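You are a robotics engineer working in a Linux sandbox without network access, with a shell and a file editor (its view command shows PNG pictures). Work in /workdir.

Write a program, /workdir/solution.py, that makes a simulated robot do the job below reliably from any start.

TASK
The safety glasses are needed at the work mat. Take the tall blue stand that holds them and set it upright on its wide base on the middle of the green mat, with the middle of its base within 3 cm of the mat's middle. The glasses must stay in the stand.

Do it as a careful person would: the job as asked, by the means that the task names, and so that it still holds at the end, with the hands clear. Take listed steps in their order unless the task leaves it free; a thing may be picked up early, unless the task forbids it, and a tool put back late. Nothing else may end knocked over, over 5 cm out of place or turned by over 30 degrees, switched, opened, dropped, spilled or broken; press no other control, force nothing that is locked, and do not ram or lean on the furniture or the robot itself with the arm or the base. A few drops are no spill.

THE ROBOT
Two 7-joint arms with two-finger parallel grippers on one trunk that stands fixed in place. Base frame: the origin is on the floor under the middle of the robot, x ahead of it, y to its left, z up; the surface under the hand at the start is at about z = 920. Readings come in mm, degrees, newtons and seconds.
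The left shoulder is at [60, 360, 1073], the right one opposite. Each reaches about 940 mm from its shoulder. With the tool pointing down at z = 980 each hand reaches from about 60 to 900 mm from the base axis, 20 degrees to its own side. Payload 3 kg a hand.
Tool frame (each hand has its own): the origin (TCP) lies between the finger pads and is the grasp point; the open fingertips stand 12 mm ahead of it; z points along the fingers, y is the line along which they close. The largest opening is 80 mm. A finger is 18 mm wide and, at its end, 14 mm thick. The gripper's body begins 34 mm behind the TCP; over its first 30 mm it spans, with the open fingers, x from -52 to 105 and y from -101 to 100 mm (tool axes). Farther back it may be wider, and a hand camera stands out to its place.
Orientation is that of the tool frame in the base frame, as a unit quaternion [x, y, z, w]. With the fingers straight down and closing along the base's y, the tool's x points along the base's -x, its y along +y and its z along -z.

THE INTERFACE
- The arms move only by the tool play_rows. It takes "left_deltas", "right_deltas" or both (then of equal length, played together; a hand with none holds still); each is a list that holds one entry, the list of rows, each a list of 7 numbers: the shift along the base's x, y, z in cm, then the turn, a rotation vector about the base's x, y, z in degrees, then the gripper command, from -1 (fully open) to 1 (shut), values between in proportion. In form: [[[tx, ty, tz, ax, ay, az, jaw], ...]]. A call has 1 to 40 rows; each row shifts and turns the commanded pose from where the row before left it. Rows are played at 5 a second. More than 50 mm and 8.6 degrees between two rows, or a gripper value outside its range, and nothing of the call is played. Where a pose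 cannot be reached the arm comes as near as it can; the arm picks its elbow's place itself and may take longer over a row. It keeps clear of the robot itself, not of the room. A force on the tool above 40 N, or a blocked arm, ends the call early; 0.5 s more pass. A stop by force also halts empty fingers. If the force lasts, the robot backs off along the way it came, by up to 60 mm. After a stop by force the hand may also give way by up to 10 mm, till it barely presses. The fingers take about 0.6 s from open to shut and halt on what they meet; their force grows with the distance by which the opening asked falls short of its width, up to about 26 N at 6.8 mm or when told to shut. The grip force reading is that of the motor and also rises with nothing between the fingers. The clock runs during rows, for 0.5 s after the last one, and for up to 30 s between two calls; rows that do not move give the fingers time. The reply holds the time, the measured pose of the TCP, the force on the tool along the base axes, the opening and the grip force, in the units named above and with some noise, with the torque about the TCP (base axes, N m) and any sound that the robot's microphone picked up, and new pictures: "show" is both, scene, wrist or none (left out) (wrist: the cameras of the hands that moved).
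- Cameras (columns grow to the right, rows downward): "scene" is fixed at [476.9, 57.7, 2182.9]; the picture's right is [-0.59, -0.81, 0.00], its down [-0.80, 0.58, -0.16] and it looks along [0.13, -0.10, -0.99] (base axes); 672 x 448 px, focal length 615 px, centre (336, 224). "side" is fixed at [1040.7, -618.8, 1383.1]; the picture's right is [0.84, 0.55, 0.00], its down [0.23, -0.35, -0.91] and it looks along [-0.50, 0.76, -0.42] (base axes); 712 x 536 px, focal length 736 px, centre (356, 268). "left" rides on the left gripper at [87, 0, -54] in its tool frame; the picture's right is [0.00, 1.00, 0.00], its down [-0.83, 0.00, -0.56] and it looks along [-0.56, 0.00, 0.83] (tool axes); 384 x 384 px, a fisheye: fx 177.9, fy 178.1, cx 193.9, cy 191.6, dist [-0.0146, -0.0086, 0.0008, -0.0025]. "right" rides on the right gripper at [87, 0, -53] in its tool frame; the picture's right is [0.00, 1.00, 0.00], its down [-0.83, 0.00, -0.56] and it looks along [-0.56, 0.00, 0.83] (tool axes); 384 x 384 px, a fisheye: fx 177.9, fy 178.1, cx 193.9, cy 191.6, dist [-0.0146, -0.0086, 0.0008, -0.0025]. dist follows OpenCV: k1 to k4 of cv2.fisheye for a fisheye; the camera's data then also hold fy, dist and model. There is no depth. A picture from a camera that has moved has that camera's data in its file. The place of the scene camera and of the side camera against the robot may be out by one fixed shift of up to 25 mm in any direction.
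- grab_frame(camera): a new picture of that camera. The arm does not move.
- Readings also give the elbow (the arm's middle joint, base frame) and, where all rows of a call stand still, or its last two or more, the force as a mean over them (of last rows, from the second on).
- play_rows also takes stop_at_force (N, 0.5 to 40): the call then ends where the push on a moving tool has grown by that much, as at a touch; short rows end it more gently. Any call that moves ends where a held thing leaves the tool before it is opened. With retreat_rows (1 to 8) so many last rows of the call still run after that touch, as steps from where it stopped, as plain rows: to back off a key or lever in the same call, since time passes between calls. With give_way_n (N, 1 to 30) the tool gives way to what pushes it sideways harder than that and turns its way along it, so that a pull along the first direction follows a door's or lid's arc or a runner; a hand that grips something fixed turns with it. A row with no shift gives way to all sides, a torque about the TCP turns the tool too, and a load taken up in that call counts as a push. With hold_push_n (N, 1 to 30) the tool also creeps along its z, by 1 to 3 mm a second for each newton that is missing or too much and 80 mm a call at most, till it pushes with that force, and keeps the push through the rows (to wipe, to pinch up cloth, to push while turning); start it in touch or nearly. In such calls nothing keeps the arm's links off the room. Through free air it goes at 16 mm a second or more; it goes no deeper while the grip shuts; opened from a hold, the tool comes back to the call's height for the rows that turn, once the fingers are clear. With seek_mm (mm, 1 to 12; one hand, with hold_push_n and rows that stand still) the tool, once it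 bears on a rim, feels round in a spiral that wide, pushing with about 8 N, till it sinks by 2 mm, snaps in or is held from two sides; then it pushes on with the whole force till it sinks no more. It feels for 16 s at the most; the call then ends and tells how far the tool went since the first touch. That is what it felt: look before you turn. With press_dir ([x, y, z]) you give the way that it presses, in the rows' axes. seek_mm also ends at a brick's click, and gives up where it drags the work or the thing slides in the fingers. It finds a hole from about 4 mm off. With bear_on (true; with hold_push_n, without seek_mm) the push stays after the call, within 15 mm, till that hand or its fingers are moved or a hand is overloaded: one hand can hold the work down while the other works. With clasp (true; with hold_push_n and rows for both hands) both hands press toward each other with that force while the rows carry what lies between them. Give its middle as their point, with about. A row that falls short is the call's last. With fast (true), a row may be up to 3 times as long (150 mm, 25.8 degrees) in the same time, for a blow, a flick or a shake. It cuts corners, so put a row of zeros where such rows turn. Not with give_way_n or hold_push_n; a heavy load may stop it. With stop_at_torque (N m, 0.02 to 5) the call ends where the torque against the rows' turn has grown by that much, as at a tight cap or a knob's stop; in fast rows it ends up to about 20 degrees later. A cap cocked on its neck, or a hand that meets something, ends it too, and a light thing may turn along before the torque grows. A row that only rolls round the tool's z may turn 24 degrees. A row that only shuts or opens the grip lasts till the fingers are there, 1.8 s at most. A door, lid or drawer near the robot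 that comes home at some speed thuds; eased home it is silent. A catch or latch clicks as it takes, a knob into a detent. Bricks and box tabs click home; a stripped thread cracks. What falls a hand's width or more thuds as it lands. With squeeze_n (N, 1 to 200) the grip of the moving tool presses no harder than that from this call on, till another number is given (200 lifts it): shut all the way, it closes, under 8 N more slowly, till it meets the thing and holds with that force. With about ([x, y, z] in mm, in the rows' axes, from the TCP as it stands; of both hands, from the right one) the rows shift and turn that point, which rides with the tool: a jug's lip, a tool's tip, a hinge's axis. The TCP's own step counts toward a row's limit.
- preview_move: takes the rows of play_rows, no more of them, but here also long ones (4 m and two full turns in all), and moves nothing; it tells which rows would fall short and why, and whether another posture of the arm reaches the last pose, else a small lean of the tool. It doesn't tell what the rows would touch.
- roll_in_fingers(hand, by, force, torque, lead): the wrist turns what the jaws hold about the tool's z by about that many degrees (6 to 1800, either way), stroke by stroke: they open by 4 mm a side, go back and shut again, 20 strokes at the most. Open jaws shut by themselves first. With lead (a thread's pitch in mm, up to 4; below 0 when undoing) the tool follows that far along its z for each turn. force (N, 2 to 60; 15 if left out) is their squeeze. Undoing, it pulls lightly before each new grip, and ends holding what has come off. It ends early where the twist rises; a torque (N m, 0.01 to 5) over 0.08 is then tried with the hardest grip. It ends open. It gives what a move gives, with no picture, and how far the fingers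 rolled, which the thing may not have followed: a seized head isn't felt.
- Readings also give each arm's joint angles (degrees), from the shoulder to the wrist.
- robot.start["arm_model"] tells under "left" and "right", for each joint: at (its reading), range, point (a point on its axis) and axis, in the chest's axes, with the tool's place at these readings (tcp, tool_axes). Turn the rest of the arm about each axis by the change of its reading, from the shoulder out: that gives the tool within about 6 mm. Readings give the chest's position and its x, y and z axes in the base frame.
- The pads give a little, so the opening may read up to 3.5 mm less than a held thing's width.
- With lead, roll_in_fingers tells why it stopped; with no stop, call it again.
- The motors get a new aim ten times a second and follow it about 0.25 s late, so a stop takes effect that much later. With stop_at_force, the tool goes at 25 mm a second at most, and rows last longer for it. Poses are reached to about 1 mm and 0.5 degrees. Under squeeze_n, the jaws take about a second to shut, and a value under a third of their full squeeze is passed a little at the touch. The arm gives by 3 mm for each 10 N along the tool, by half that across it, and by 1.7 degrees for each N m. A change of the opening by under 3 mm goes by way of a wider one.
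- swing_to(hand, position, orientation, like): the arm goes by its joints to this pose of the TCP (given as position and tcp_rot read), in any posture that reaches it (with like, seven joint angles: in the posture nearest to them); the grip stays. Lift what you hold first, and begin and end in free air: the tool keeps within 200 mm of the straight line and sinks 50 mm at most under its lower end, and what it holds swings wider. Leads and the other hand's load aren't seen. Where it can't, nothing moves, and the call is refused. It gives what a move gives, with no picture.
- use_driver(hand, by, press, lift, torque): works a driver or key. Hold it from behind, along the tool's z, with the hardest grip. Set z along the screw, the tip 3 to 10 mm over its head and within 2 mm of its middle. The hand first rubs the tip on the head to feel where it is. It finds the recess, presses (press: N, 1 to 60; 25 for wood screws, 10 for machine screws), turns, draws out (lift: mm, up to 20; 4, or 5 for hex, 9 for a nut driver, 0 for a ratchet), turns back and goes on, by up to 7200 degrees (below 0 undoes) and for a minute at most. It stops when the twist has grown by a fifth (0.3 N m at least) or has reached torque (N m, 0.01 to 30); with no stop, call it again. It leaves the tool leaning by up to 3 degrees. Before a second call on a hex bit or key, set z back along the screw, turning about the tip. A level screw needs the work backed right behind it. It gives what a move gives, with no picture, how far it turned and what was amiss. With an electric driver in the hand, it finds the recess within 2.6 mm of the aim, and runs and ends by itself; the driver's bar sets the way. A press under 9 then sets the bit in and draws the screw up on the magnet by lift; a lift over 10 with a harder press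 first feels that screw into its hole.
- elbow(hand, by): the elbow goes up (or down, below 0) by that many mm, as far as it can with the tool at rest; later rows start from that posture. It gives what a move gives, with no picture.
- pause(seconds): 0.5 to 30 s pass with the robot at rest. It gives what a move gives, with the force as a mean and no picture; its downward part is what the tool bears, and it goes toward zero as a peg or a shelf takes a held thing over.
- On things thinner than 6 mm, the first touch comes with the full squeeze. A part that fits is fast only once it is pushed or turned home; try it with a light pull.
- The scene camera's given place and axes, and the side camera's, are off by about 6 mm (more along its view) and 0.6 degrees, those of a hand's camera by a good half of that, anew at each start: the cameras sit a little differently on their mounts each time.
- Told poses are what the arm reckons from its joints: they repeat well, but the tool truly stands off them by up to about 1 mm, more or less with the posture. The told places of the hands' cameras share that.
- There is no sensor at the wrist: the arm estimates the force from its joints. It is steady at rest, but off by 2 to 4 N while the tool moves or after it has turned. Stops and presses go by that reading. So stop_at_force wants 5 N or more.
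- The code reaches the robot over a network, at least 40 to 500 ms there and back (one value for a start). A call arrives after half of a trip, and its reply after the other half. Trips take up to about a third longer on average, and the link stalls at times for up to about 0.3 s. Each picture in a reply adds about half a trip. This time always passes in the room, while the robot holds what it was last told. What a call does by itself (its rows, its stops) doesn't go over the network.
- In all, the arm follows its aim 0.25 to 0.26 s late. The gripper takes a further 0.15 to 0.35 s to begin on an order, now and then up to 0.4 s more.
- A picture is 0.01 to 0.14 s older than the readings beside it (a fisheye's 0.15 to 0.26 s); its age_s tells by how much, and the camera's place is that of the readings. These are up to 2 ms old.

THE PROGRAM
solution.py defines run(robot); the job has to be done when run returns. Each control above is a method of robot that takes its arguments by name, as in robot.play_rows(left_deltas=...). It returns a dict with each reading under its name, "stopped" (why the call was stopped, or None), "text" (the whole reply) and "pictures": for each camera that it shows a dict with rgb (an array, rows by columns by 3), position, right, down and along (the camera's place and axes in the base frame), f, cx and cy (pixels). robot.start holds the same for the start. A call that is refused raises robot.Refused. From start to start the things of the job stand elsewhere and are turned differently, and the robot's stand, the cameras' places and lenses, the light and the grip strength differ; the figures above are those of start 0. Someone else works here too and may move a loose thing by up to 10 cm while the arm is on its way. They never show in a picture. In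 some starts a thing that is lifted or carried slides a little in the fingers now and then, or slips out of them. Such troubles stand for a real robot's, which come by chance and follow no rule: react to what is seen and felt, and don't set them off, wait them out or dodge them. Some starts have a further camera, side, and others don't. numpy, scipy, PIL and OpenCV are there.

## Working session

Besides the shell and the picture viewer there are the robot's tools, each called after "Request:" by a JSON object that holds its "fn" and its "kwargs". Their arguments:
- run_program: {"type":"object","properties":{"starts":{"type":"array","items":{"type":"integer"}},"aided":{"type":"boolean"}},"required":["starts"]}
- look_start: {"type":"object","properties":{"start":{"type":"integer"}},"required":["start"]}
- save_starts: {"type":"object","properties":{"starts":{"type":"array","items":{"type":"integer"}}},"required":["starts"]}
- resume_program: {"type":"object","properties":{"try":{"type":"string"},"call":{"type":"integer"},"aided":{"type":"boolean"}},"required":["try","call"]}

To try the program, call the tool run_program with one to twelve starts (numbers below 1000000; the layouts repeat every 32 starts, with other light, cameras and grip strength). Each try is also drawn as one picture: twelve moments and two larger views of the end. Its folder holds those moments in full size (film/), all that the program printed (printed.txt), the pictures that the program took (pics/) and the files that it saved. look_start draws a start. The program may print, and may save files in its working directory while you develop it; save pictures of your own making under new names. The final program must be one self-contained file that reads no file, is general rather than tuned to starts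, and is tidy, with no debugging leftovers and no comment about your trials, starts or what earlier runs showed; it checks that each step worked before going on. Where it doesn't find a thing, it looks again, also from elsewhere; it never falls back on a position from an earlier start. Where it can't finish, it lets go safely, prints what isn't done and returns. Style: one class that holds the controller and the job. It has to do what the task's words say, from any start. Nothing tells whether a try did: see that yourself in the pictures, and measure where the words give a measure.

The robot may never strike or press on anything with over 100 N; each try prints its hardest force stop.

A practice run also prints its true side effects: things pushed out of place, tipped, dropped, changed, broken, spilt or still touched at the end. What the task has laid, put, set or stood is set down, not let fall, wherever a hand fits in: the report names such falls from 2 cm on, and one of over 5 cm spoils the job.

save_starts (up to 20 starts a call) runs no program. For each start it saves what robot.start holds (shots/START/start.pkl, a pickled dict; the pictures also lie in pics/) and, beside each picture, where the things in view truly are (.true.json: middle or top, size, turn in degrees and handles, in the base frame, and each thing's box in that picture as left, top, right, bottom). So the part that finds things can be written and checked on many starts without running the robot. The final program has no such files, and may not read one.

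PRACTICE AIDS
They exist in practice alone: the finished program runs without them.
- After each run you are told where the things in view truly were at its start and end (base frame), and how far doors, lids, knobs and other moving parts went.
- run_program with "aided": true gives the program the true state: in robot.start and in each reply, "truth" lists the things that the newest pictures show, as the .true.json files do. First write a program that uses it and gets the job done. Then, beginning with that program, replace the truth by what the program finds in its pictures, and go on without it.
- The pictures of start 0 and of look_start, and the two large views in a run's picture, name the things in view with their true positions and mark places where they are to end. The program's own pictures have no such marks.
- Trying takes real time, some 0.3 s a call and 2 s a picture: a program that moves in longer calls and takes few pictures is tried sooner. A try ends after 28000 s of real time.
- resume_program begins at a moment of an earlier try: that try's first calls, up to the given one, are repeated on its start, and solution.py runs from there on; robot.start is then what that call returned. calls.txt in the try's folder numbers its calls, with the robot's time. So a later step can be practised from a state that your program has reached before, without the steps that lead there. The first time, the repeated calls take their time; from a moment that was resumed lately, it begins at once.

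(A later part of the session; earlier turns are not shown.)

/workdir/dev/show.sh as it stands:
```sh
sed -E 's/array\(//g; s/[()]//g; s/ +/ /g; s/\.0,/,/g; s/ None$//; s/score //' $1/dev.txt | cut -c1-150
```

Request:
{"fn": "run_program", "kwargs": {"starts": [33,34,35,36,37,41,75], "aided": true}}

```text
start 33: the program ran to its end; ended at 131 s after 100 calls; force stops 0; side effects: none; picture: runs/007_start33/film.png
truly, at the start (base frame, mm): glasses stand middle [773.0, 233.0, 1010.0], turned -90.0 degrees; silicone mat middle [636.0, -252.0, 921.0], its own corners [[485.0, -37.0, 921.0], [485.0, -462.0, 921.0], [784.0, -466.0, 921.0], [783.0, -41.0, 921.0]], 100% lying open; safety glasses middle [767.0, 221.0, 996.0], turned -90.0 degrees; safety glasses right arm middle [771.0, 212.0, 995.0], turned to 0.0 degrees (shut 0.0, open 90.0); safety glasses left arm middle [777.0, 212.0, 997.0], turned to 0.0 degrees (shut 0.0, open 90.0)
truly, at the end (base frame, mm): glasses stand middle [630.0, -258.0, 1012.0], turned -115.0 degrees; silicone mat middle [636.0, -252.0, 921.0], its own corners [[485.0, -37.0, 921.0], [485.0, -462.0, 921.0], [784.0, -466.0, 921.0], [783.0, -41.0, 921.0]], 100% lying open; safety glasses middle [620.0, -267.0, 998.0], turned -115.0 degrees; safety glasses right arm middle [619.0, -277.0, 997.0], turned to 0.0 degrees (shut 0.0, open 90.0); safety glasses left arm middle [625.0, -279.0, 998.0], turned to 0.0 degrees (shut 0.0, open 90.0)
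truly, parts that move: safety glasses right arm turns from 0 (shut) to 90 (open) degrees: 0 at the start, 0 to 0 on the way, 0 at the end; safety glasses left arm turns from 0 (shut) to 90 (open) degrees: 0 at the start, 0 to 0 on the way, 0 at the end; filament printer stop button slides from 0 (shut) to 2 (open) mm: -0 at the start, -0 to -0 on the way, -0 at the end; filament printer purge button slides from 0 (shut) to 2 (open) mm: -0 at the start, -0 to -0 on the way, -0 at the end; filament printer print button slides from 0 (shut) to 2 (open) mm: -0 at the start, -0 to -0 on the way, -0 at the end
staged: {'shift': (-95, 20, 20), 'at': 2}
The stand is not where the hand was heading; looking again.
The stand is upright on the mat, 1 mm from its middle as measured.
Done: the glasses are in it and the hands are clear.

start 34: the program ran to its end; ended at 105 s after 99 calls; force stops 0; side effects: none; picture: runs/007_start34/film.png
truly, at the start (base frame, mm): glasses stand middle [759.0, 198.0, 1010.0], turned -90.0 degrees; silicone mat middle [586.0, -202.0, 921.0], its own corners [[435.0, 13.0, 921.0], [435.0, -412.0, 921.0], [734.0, -416.0, 921.0], [733.0, 9.0, 921.0]], 100% lying open; safety glasses middle [753.0, 186.0, 996.0], turned -90.0 degrees; safety glasses right arm middle [757.0, 177.0, 995.0], turned to 0.0 degrees (shut 0.0, open 90.0); safety glasses left arm middle [763.0, 177.0, 997.0], turned to 0.0 degrees (shut 0.0, open 90.0)
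truly, at the end (base frame, mm): glasses stand middle [594.0, -194.0, 1012.0], turned -115.0 degrees; silicone mat middle [586.0, -203.0, 921.0], its own corners [[435.0, 13.0, 921.0], [435.0, -412.0, 921.0], [734.0, -416.0, 921.0], [731.0, 8.0, 921.0]], 100% lying open; safety glasses middle [586.0, -201.0, 998.0], turned -109.0 degrees; safety glasses right arm middle [587.0, -211.0, 997.0], turned to 0.0 degrees (shut 0.0, open 90.0); safety glasses left arm middle [592.0, -213.0, 998.0], turned to 0.2 degrees (shut 0.0, open 90.0)
truly, parts that move: safety glasses right arm turns from 0 (shut) to 90 (open) degrees: 0 at the start, 0 to 0 on the way, 0 at the end; safety glasses left arm turns from 0 (shut) to 90 (open) degrees: 0 at the start, 0 to 0.2 on the way, 0.2 at the end
staged: {'drop': 3}
The stand slipped or was held up; setting it down to grip it anew.
The stand is upright on the mat, 1 mm from its middle as measured.
Done: the glasses are in it and the hands are clear.

start 35: the program ran to its end; ended at 175 s after 133 calls; force stops 0; side effects: none; picture: runs/007_start35/film.png
truly, at the start (base frame, mm): glasses stand middle [773.0, 295.0, 1010.0], turned -90.0 degrees; silicone mat middle [636.0, -252.0, 921.0], its own corners [[485.0, -37.0, 921.0], [485.0, -462.0, 921.0], [784.0, -466.0, 921.0], [783.0, -41.0, 921.0]], 100% lying open; safety glasses middle [767.0, 283.0, 996.0], turned -90.0 degrees; safety glasses right arm middle [771.0, 274.0, 995.0], turned to 0.0 degrees (shut 0.0, open 90.0); safety glasses left arm middle [777.0, 274.0, 997.0], turned to 0.0 degrees (shut 0.0, open 90.0)
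truly, at the end (base frame, mm): glasses stand middle [631.0, -250.0, 1012.0], turned -116.0 degrees; silicone mat middle [636.0, -252.0, 921.0], its own corners [[485.0, -37.0, 921.0], [486.0, -462.0, 921.0], [784.0, -466.0, 921.0], [783.0, -41.0, 921.0]], 100% lying open; safety glasses middle [620.0, -262.0, 998.0], turned -123.0 degrees; safety glasses right arm middle [619.0, -271.0, 997.0], turned to 0.0 degrees (shut 0.0, open 90.0); safety glasses left arm middle [624.0, -274.0, 998.0], turned to 0.0 degrees (shut 0.0, open 90.0)
truly, parts that move: safety glasses right arm turns from 0 (shut) to 90 (open) degrees: 0 at the start, 0 to 0 on the way, 0 at the end; safety glasses left arm turns from 0 (shut) to 90 (open) degrees: 0 at the start, 0 to 0 on the way, 0 at the end; filament printer stop button slides from 0 (shut) to 2 (open) mm: -0 at the start, -0 to -0 on the way, -0 at the end; filament printer purge button slides from 0 (shut) to 2 (open) mm: -0 at the start, -0 to -0 on the way, -0 at the end; filament printer print button slides from 0 (shut) to 2 (open) mm: -0 at the start, -0 to -0 on the way, -0 at the end; filament printer power button slides from 0 (shut) to 2 (open) mm: -0 at the start, -0 to -0 on the way, -0 at the end
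staged: {'drop': -110}
The stand slipped or was held up; setting it down to grip it anew.
The stand slipped or was held up; setting it down to grip it anew.
The stand is upright on the mat, 2 mm from its middle as measured.
Done: the glasses are in it and the hands are clear.

start 36: the program ran to its end; ended at 164 s after 157 calls; force stops 0; side effects: none; picture: runs/007_start36/film.png
truly, at the start (base frame, mm): glasses stand middle [763.0, 148.0, 1010.0], turned -90.0 degrees; silicone mat middle [686.0, -252.0, 921.0], its own corners [[535.0, -37.0, 921.0], [535.0, -462.0, 921.0], [834.0, -466.0, 921.0], [833.0, -41.0, 921.0]], 100% lying open; safety glasses middle [757.0, 136.0, 996.0], turned -90.0 degrees; safety glasses right arm middle [761.0, 127.0, 995.0], turned to 0.0 degrees (shut 0.0, open 90.0); safety glasses left arm middle [767.0, 127.0, 997.0], turned to 0.0 degrees (shut 0.0, open 90.0)
truly, at the end (base frame, mm): glasses stand middle [688.0, -255.0, 1012.0], turned -81.0 degrees; silicone mat middle [686.0, -252.0, 921.0], its own corners [[535.0, -37.0, 921.0], [535.0, -462.0, 921.0], [834.0, -466.0, 921.0], [833.0, -41.0, 921.0]], 100% lying open; safety glasses middle [684.0, -268.0, 998.0], turned -80.0 degrees; safety glasses right arm middle [689.0, -276.0, 997.0], turned to 0.0 degrees (shut 0.0, open 90.0); safety glasses left arm middle [695.0, -275.0, 998.0], turned to 0.0 degrees (shut 0.0, open 90.0)
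truly, parts that move: safety glasses right arm turns from 0 (shut) to 90 (open) degrees: 0 at the start, 0 to 0 on the way, 0 at the end; safety glasses left arm turns from 0 (shut) to 90 (open) degrees: 0 at the start, 0 to 0 on the way, 0 at the end
staged: {'reach': 830}
The stand slipped or was held up; setting it down to grip it anew.
The stand is upright on the mat, 1 mm from its middle as measured.
Done: the glasses are in it and the hands are clear.

start 37: the program ran to its end; ended at 69 s after 72 calls; force stops 0; side effects: none; picture: runs/007_start37/film.png
truly, at the start (base frame, mm): glasses stand middle [723.0, 93.0, 1010.0], turned -90.0 degrees; silicone mat middle [586.0, -202.0, 921.0], its own corners [[435.0, 13.0, 921.0], [435.0, -412.0, 921.0], [734.0, -416.0, 921.0], [733.0, 9.0, 921.0]], 100% lying open; safety glasses middle [717.0, 81.0, 996.0], turned -90.0 degrees; safety glasses right arm middle [721.0, 72.0, 995.0], turned to 0.0 degrees (shut 0.0, open 90.0); safety glasses left arm middle [727.0, 72.0, 997.0], turned to 0.0 degrees (shut 0.0, open 90.0)
truly, at the end (base frame, mm): glasses stand middle [584.0, -199.0, 1012.0], turned -115.0 degrees; silicone mat middle [586.0, -202.0, 921.0], its own corners [[435.0, 13.0, 921.0], [435.0, -412.0, 921.0], [734.0, -416.0, 921.0], [733.0, 9.0, 921.0]], 100% lying open; safety glasses middle [574.0, -210.0, 998.0], turned -115.0 degrees; safety glasses right arm middle [574.0, -219.0, 997.0], turned to 0.0 degrees (shut 0.0, open 90.0); safety glasses left arm middle [580.0, -222.0, 998.0], turned to 0.0 degrees (shut 0.0, open 90.0)
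truly, parts that move: safety glasses right arm turns from 0 (shut) to 90 (open) degrees: 0 at the start, 0 to 0 on the way, 0 at the end; safety glasses left arm turns from 0 (shut) to 90 (open) degrees: 0 at the start, 0 to 0 on the way, 0 at the end
staged: {'mat': (40, 80)}
The stand is upright on the mat, 2 mm from its middle as measured.
Done: the glasses are in it and the hands are clear.

start 41: the program ran to its end; ended at 136 s after 124 calls; force stops 0; side effects: none; picture: runs/007_start41/film.png
truly, at the start (base frame, mm): glasses stand middle [773.0, 334.0, 1010.0], turned -90.0 degrees; silicone mat middle [636.0, -252.0, 921.0], its own corners [[485.0, -37.0, 921.0], [485.0, -462.0, 921.0], [784.0, -466.0, 921.0], [783.0, -41.0, 921.0]], 100% lying open; safety glasses middle [767.0, 322.0, 996.0], turned -90.0 degrees; safety glasses right arm middle [771.0, 313.0, 995.0], turned to 0.0 degrees (shut 0.0, open 90.0); safety glasses left arm middle [777.0, 313.0, 997.0], turned to 0.0 degrees (shut 0.0, open 90.0)
truly, at the end (base frame, mm): glasses stand middle [634.0, -256.0, 1012.0], turned -115.0 degrees; silicone mat middle [636.0, -252.0, 921.0], its own corners [[485.0, -37.0, 921.0], [485.0, -462.0, 921.0], [784.0, -466.0, 921.0], [783.0, -41.0, 921.0]], 100% lying open; safety glasses middle [624.0, -265.0, 998.0], turned -115.0 degrees; safety glasses right arm middle [623.0, -275.0, 997.0], turned to 0.0 degrees (shut 0.0, open 90.0); safety glasses left arm middle [629.0, -278.0, 998.0], turned to 0.0 degrees (shut 0.0, open 90.0)
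truly, parts that move: safety glasses right arm turns from 0 (shut) to 90 (open) degrees: 0 at the start, 0 to 0 on the way, 0 at the end; safety glasses left arm turns from 0 (shut) to 90 (open) degrees: 0 at the start, 0 to 0 on the way, 0 at the end; filament printer stop button slides from 0 (shut) to 2 (open) mm: -0 at the start, -0 to -0 on the way, -0 at the end; filament printer purge button slides from 0 (shut) to 2 (open) mm: -0 at the start, -0 to -0 on the way, -0 at the end; filament printer print button slides from 0 (shut) to 2 (open) mm: -0 at the start, -0 to -0 on the way, -0 at the end; filament printer power button slides from 0 (shut) to 2 (open) mm: -0 at the start, -0 to -0 on the way, -0 at the end
staged: {'shift': (30, 95, -30), 'at': 3}
The stand is not where the hand was heading; looking again.
The stand is upright on the mat, 2 mm from its middle as measured.
Done: the glasses are in it and the hands are clear.

start 75: the program ran to its end; ended at 102 s after 102 calls; force stops 0; side effects: none; picture: runs/007_start75/film.png
truly, at the start (base frame, mm): glasses stand middle [922.0, 198.0, 1010.0], turned -90.0 degrees; silicone mat middle [686.0, -202.0, 921.0], its own corners [[535.0, 13.0, 921.0], [535.0, -412.0, 921.0], [834.0, -416.0, 921.0], [833.0, 9.0, 921.0]], 100% lying open; filament printer stop button middle [737.0, 684.0, 975.0], slid to -0.0 (shut 0.0, open 2.0); filament printer purge button middle [735.0, 716.0, 975.0], slid to -0.0 (shut 0.0, open 2.0); filament printer print button middle [733.0, 749.0, 975.0], slid to -0.0 (shut 0.0, open 2.0); filament printer power button middle [731.0, 782.0, 975.0], slid to -0.0 (shut 0.0, open 2.0)
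truly, at the end (base frame, mm): glasses stand middle [695.0, -202.0, 1012.0], turned -115.0 degrees; silicone mat middle [686.0, -202.0, 921.0], its own corners [[535.0, 13.0, 921.0], [535.0, -412.0, 921.0], [834.0, -416.0, 921.0], [833.0, 9.0, 921.0]], 100% lying open; safety glasses middle [685.0, -210.0, 998.0], turned -115.0 degrees; safety glasses right arm middle [685.0, -220.0, 997.0], turned to 0.0 degrees (shut 0.0, open 90.0); safety glasses left arm middle [690.0, -222.0, 998.0], turned to 0.0 degrees (shut 0.0, open 90.0)
truly, parts that move: filament printer stop button slides from 0 (shut) to 2 (open) mm: -0 at the start, -0 to -0 on the way, -0 at the end; filament printer purge button slides from 0 (shut) to 2 (open) mm: -0 at the start, -0 to -0 on the way, -0 at the end; filament printer print button slides from 0 (shut) to 2 (open) mm: -0 at the start, -0 to -0 on the way, -0 at the end; filament printer power button slides from 0 (shut) to 2 (open) mm: -0 at the start, -0 to -0 on the way, -0 at the end; safety glasses right arm turns from 0 (shut) to 90 (open) degrees: 0 at the start, 0 to 0 on the way, 0 at the end; safety glasses left arm turns from 0 (shut) to 90 (open) degrees: 0 at the start, 0 to 0 on the way, 0 at the end
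staged: {'shift': (60, 0, 10), 'at': 3, 'grip': (0, 68, 2)}
The stand is not where the hand was heading; looking again.
The stand is upright on the mat, 3 mm from its middle as measured.
Done: the glasses are in it and the hands are clear.
```

```bash
cd /workdir; cat > dev/ev.py <<'E'
import sys,pickle,re,numpy as np
# events in aided runs: stand moved with open fingers, slides in the fingers; lowest scores
for d in sys.argv[1:]:
    P=pickle.load(open(d+'/pics.pkl','rb')); last=None; ev=[]; rel0=None
    for i,(cam,pic,tr,st,me) in enumerate(P):
        if 'glasses stand' not in tr: continue
        h='left' if st['left_width']<60 else 'right'
        t=tr['glasses stand']; c=np.array(t['centre']); op=st[h+'_width']>60
        if op and last is not None and np.linalg.norm(c-last[0])>4: ev.append(('moved',i,st['t'],(c-last[0]).tolist(),t['yaw']-last[1]))
        last=(c,t['yaw']) if op else None
        if not op and cam==h:
            rel=c[2]-st[h+'_position'][2]
            if rel0 is not None and (abs(rel-rel0)>2.5 or t['tilt']>2): ev.append(('slid',i,round(float(rel-rel0)),t['tilt'])); rel0=rel
            if rel0 is None: rel0=rel
        elif op: rel0=None
    sc=sorted((float(m[2]),int(m[1])) for m in re.finditer(r'(?m)^(\d+) .*score (\S+)',open(d+'/dev.txt').read()))
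    print(d[5:],ev,sc[:3])
E
python3 dev/ev.py runs/007_*; sh dev/show.sh runs/007_start41 | sed -n '13,36p' | cut -c1-120; grep plan runs/007_start75/dev.txt
```

```text
007_start33 [('moved', 12, 48.0, [-95.0, 20.0, 0.0], 20.0)] [(0.48, 12), (0.77, 20), (0.78, 21)]
007_start34 [('slid', 23, -20, 0)] [(0.73, 14), (0.73, 23), (0.73, 30)]
007_start35 [('slid', 31, -1, 5), ('slid', 44, -19, 2)] [(0.5, 30), (0.59, 31), (0.6, 38)]
007_start36 [('slid', 17, -18, 0)] [(0.66, 17), (0.66, 18), (0.67, 24)]
007_start37 [] [(0.78, 14), (0.8, 21), (0.8, 22)]
007_start41 [('moved', 13, 46.0, [28.0, 94.0, 0.0], -29.0)] [(0.0, 15), (0.55, 13), (0.71, 52)]
007_start75 [('moved', 13, 41.2, [59.0, 0.0, 0.0], 10.0)] [(0.78, 17), (0.88, 11), (0.88, 16)]
plan left [ 0.8, 0. , -0.6, 12. , 7.3, 167. ], [ 635.5, -256.6, 920. ], np.float64-24.93128961281871
11 fit t 20.5 0.93 [ 774.1, 335.3, 1010. ], [-0.1, 0. , 0. ] [773, 334, 1010.0], 0, 0 80.1
12 fit t 22.8 0.93 [ 773.6, 334.8, 1009.9], [-0.1, 0. , 0. ] [773, 334, 1010.0], 0, 0 80.1
13 fit t 46.0 0.55 [ 845.5, 418.4, 1011.3], [74.6, -0. , 0. ] [801, 428, 1010.0], -29, 0 79.4
mat [ 635.4 -256.7] 0.013 [636, -252, 921.0]
15 best t 48.9 0.00 None [801, 428, 1010.0], -29, 0 79.4
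20 best t 52.4 0.93 [ 803.6, 429.9, 1008.9], [-28.4, 0. , 0. ] [801, 428, 1010.0], -29, 0 79.4
plan left [ 0.8, 0. , -0.6, 12. , 7.3, 167. ], [ 635.4, -256.7, 920. ], np.float64-24.93128961281871
21 fit t 56.3 0.93 [ 802.6, 427.5, 1009.6], [-29.5, 0. , 0. ] [801, 428, 1010.0], -29, 0 79.4
22 fit t 58.5 0.93 [ 802.7, 426.9, 1010.2], [-29.5, 0. , 0. ] [801, 428, 1010.0], -29, 0 79.4
23 fit t 60.6 0.93 [ 802.3, 426.9, 1010.3], [-28.9, 0. , 0. ] [801, 428, 1010.0], -29, 0 79.4
24 fit t 62.6 0.89 [ 802.3, 426.6, 1010.3], [-29.3, 0. , 0. ] [801, 428, 1010.0], -29, 0 79.4
25 fit t 64.7 0.85 [ 802.5, 425.7, 1011.3], [-31.4, -0. , 0. ] [801, 428, 1010.0], -29, 0 79.4
26 fit t 67.5 0.87 [ 802.2, 427.1, 1011. ], [-29.3, 0.3, 0.2] [801, 428, 1010.0], -29, 0 37.8
27 best t 69.2 0.87 [ 802.1, 426.7, 1030.9], [-29.6, -0.3, 0. ] [801, 428, 1030.0], -29, 1 37.8
28 best t 71.0 0.86 [ 796.5, 403.7, 1030.7], [-29.6, 0.1, -0. ] [795, 405, 1030.0], -29, 0 37.8
29 best t 73.0 0.87 [ 789.6, 378.4, 1031.3], [-29.1, 0.1, 0.1] [789, 380, 1030.0], -29, 0 37.8
30 best t 74.9 0.85 [ 784.7, 356.6, 1031.4], [-29.1, 0. , 0. ] [784, 358, 1030.0], -29, 0 37.8
31 best t 76.8 0.85 [ 778.3, 332.5, 1031.2], [-29.1, 0.1, 0.1] [777, 333, 1030.0], -29, 0 37.8
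32 best t 78.8 0.84 [ 772.7, 309. , 1030.9], [-29.2, 0.1, 0. ] [772, 310, 1030.0], -29, 0 37.8
33 best t 80.7 0.84 [ 767.3, 284.9, 1030.8], [-28.6, 0. , 0.5] [766, 286, 1030.0], -28, 0 37.8
34 best t 82.5 0.84 [ 761.8, 262.1, 1031.8], [-28.7, -0.1, -0.1] [760, 263, 1031.0], -28, 1 37.8
35 best t 84.4 0.82 [ 756. , 237.9, 1030.4], [-28.3, -0.2, 0.1] [755, 239, 1030.0], -28, 0 37.8
36 best t 86.3 0.82 [ 750.7, 214.9, 1031.3], [-28.3, -0.2, 0.1] [750, 216, 1030.0], -28, 0 37.8
plan left (array([  0.8,   0. ,  -0.6,  12. ,   7.3, 167. ]), array([ 695.1, -201.6,  920. ]), np.float64(-24.94868504615126))
plan left (array([  0.9,   0. ,  -0.4,   2. ,   7.3, 167. ]), array([ 694.9, -201.8,  920. ]), np.float64(-24.94868504615126))
```

```bash
cd /workdir; sh dev/show.sh runs/007_start35 | grep -E '^(2[89]|3[0-9]|4[0-7]) ' | cut -c1-130; python3 - <<'E'
import pickle,cv2,numpy as np
t=[]
for s,ii in ((35,(29,30,31,38)),(41,(15,)),(36,(17,)),(75,(22,)),(34,(23,))):
    P=pickle.load(open(f'runs/007_start{s}/pics.pkl','rb'))
    t+=[P[i][1]['rgb'][...,::-1] for i in ii]
cv2.imwrite('pics/a.png',np.vstack([np.hstack(t[:4]),np.hstack(t[4:])]))
E
```

```text
28 best t 65.8 0.78 [ 705.5, 34.8, 1029.9], [-13.1, -0. , 0.3] [704, 35, 1029.0], -12, 0 38.0
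29 best t 68.2 0.77 [ 700.2, 10.6, 1029.7], [-14. , 0. , 0.2] [699, 11, 1030.0], -13, 0 38.0
30 best t 70.5 0.50 [ 699. , -11.3, 1022.4], [-15.3, 5.2, -1. ] [693, -13, 1029.0], -15, 0 38.0
31 best t 74.4 0.59 [ 693.2, -10.5, 1009.2], [-15. , 0.9, -1.2] [685, -12, 1014.0], -14, 5 38.0
33 best t 80.8 0.83 [ 693.7, -9. , 1010.8], [-11.7, 0. , -0. ] [692, -10, 1011.0], -12, 1 80.0
34 fit t 85.2 0.90 [ 693.4, -9.2, 1010.9], [-11.4, 0. , -0. ] [692, -10, 1011.0], -12, 1 80.0
35 fit t 87.9 0.86 [ 693.6, -9.2, 1010.5], [-11.1, 0. , -0. ] [692, -10, 1011.0], -12, 1 80.0
36 fit t 90.4 0.74 [ 692.8, -9.8, 1010.6], [-12.4, -0. , -0. ] [692, -10, 1011.0], -12, 1 80.0
37 fit t 93.0 0.64 [ 692.8, -8.8, 1010.6], [-11.1, -0. , -0. ] [692, -10, 1011.0], -12, 1 80.0
38 fit t 95.5 0.60 [ 692.3, -8.6, 1010.8], [-10.8, 0. , -0. ] [692, -10, 1011.0], -12, 1 80.0
39 fit t 98.4 0.79 [ 692.6, -10.4, 1011.1], [-12.8, 0.2, -0.6] [692, -11, 1011.0], -13, 1 38.0
40 best t 100.6 0.79 [ 692.7, -10.9, 1032.1], [-12.9, 0. , -0.6] [692, -11, 1032.0], -13, 1 38.0
41 best t 102.9 0.79 [ 686.8, -34.9, 1032.1], [-14.7, -0.3, -1.1] [686, -35, 1032.0], -14, 2 38.0
42 best t 105.2 0.77 [ 679.9, -59.2, 1030.8], [-15.6, 0.6, -0.9] [679, -59, 1031.0], -15, 1 38.0
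43 best t 107.5 0.75 [ 673.8, -82.1, 1031.9], [-17.4, 0.1, -0.6] [673, -82, 1032.0], -17, 1 38.0
44 best t 116.4 0.65 [ 670.4, -123.8, 1012.8], [-18.2, 0.4, -1.4] [670, -125, 1013.0], -19, 2 38.0
45 best t 118.8 0.65 [ 669.5, -125.9, 1011.8], [-18.5, -0.2, -0.9] [669, -127, 1012.0], -19, 2 38.0
47 best t 126.5 0.96 [ 669.7, -129.2, 1011.6], [-19.7, 0. , 0. ] [668, -129, 1012.0], -19, 0 80.0
```

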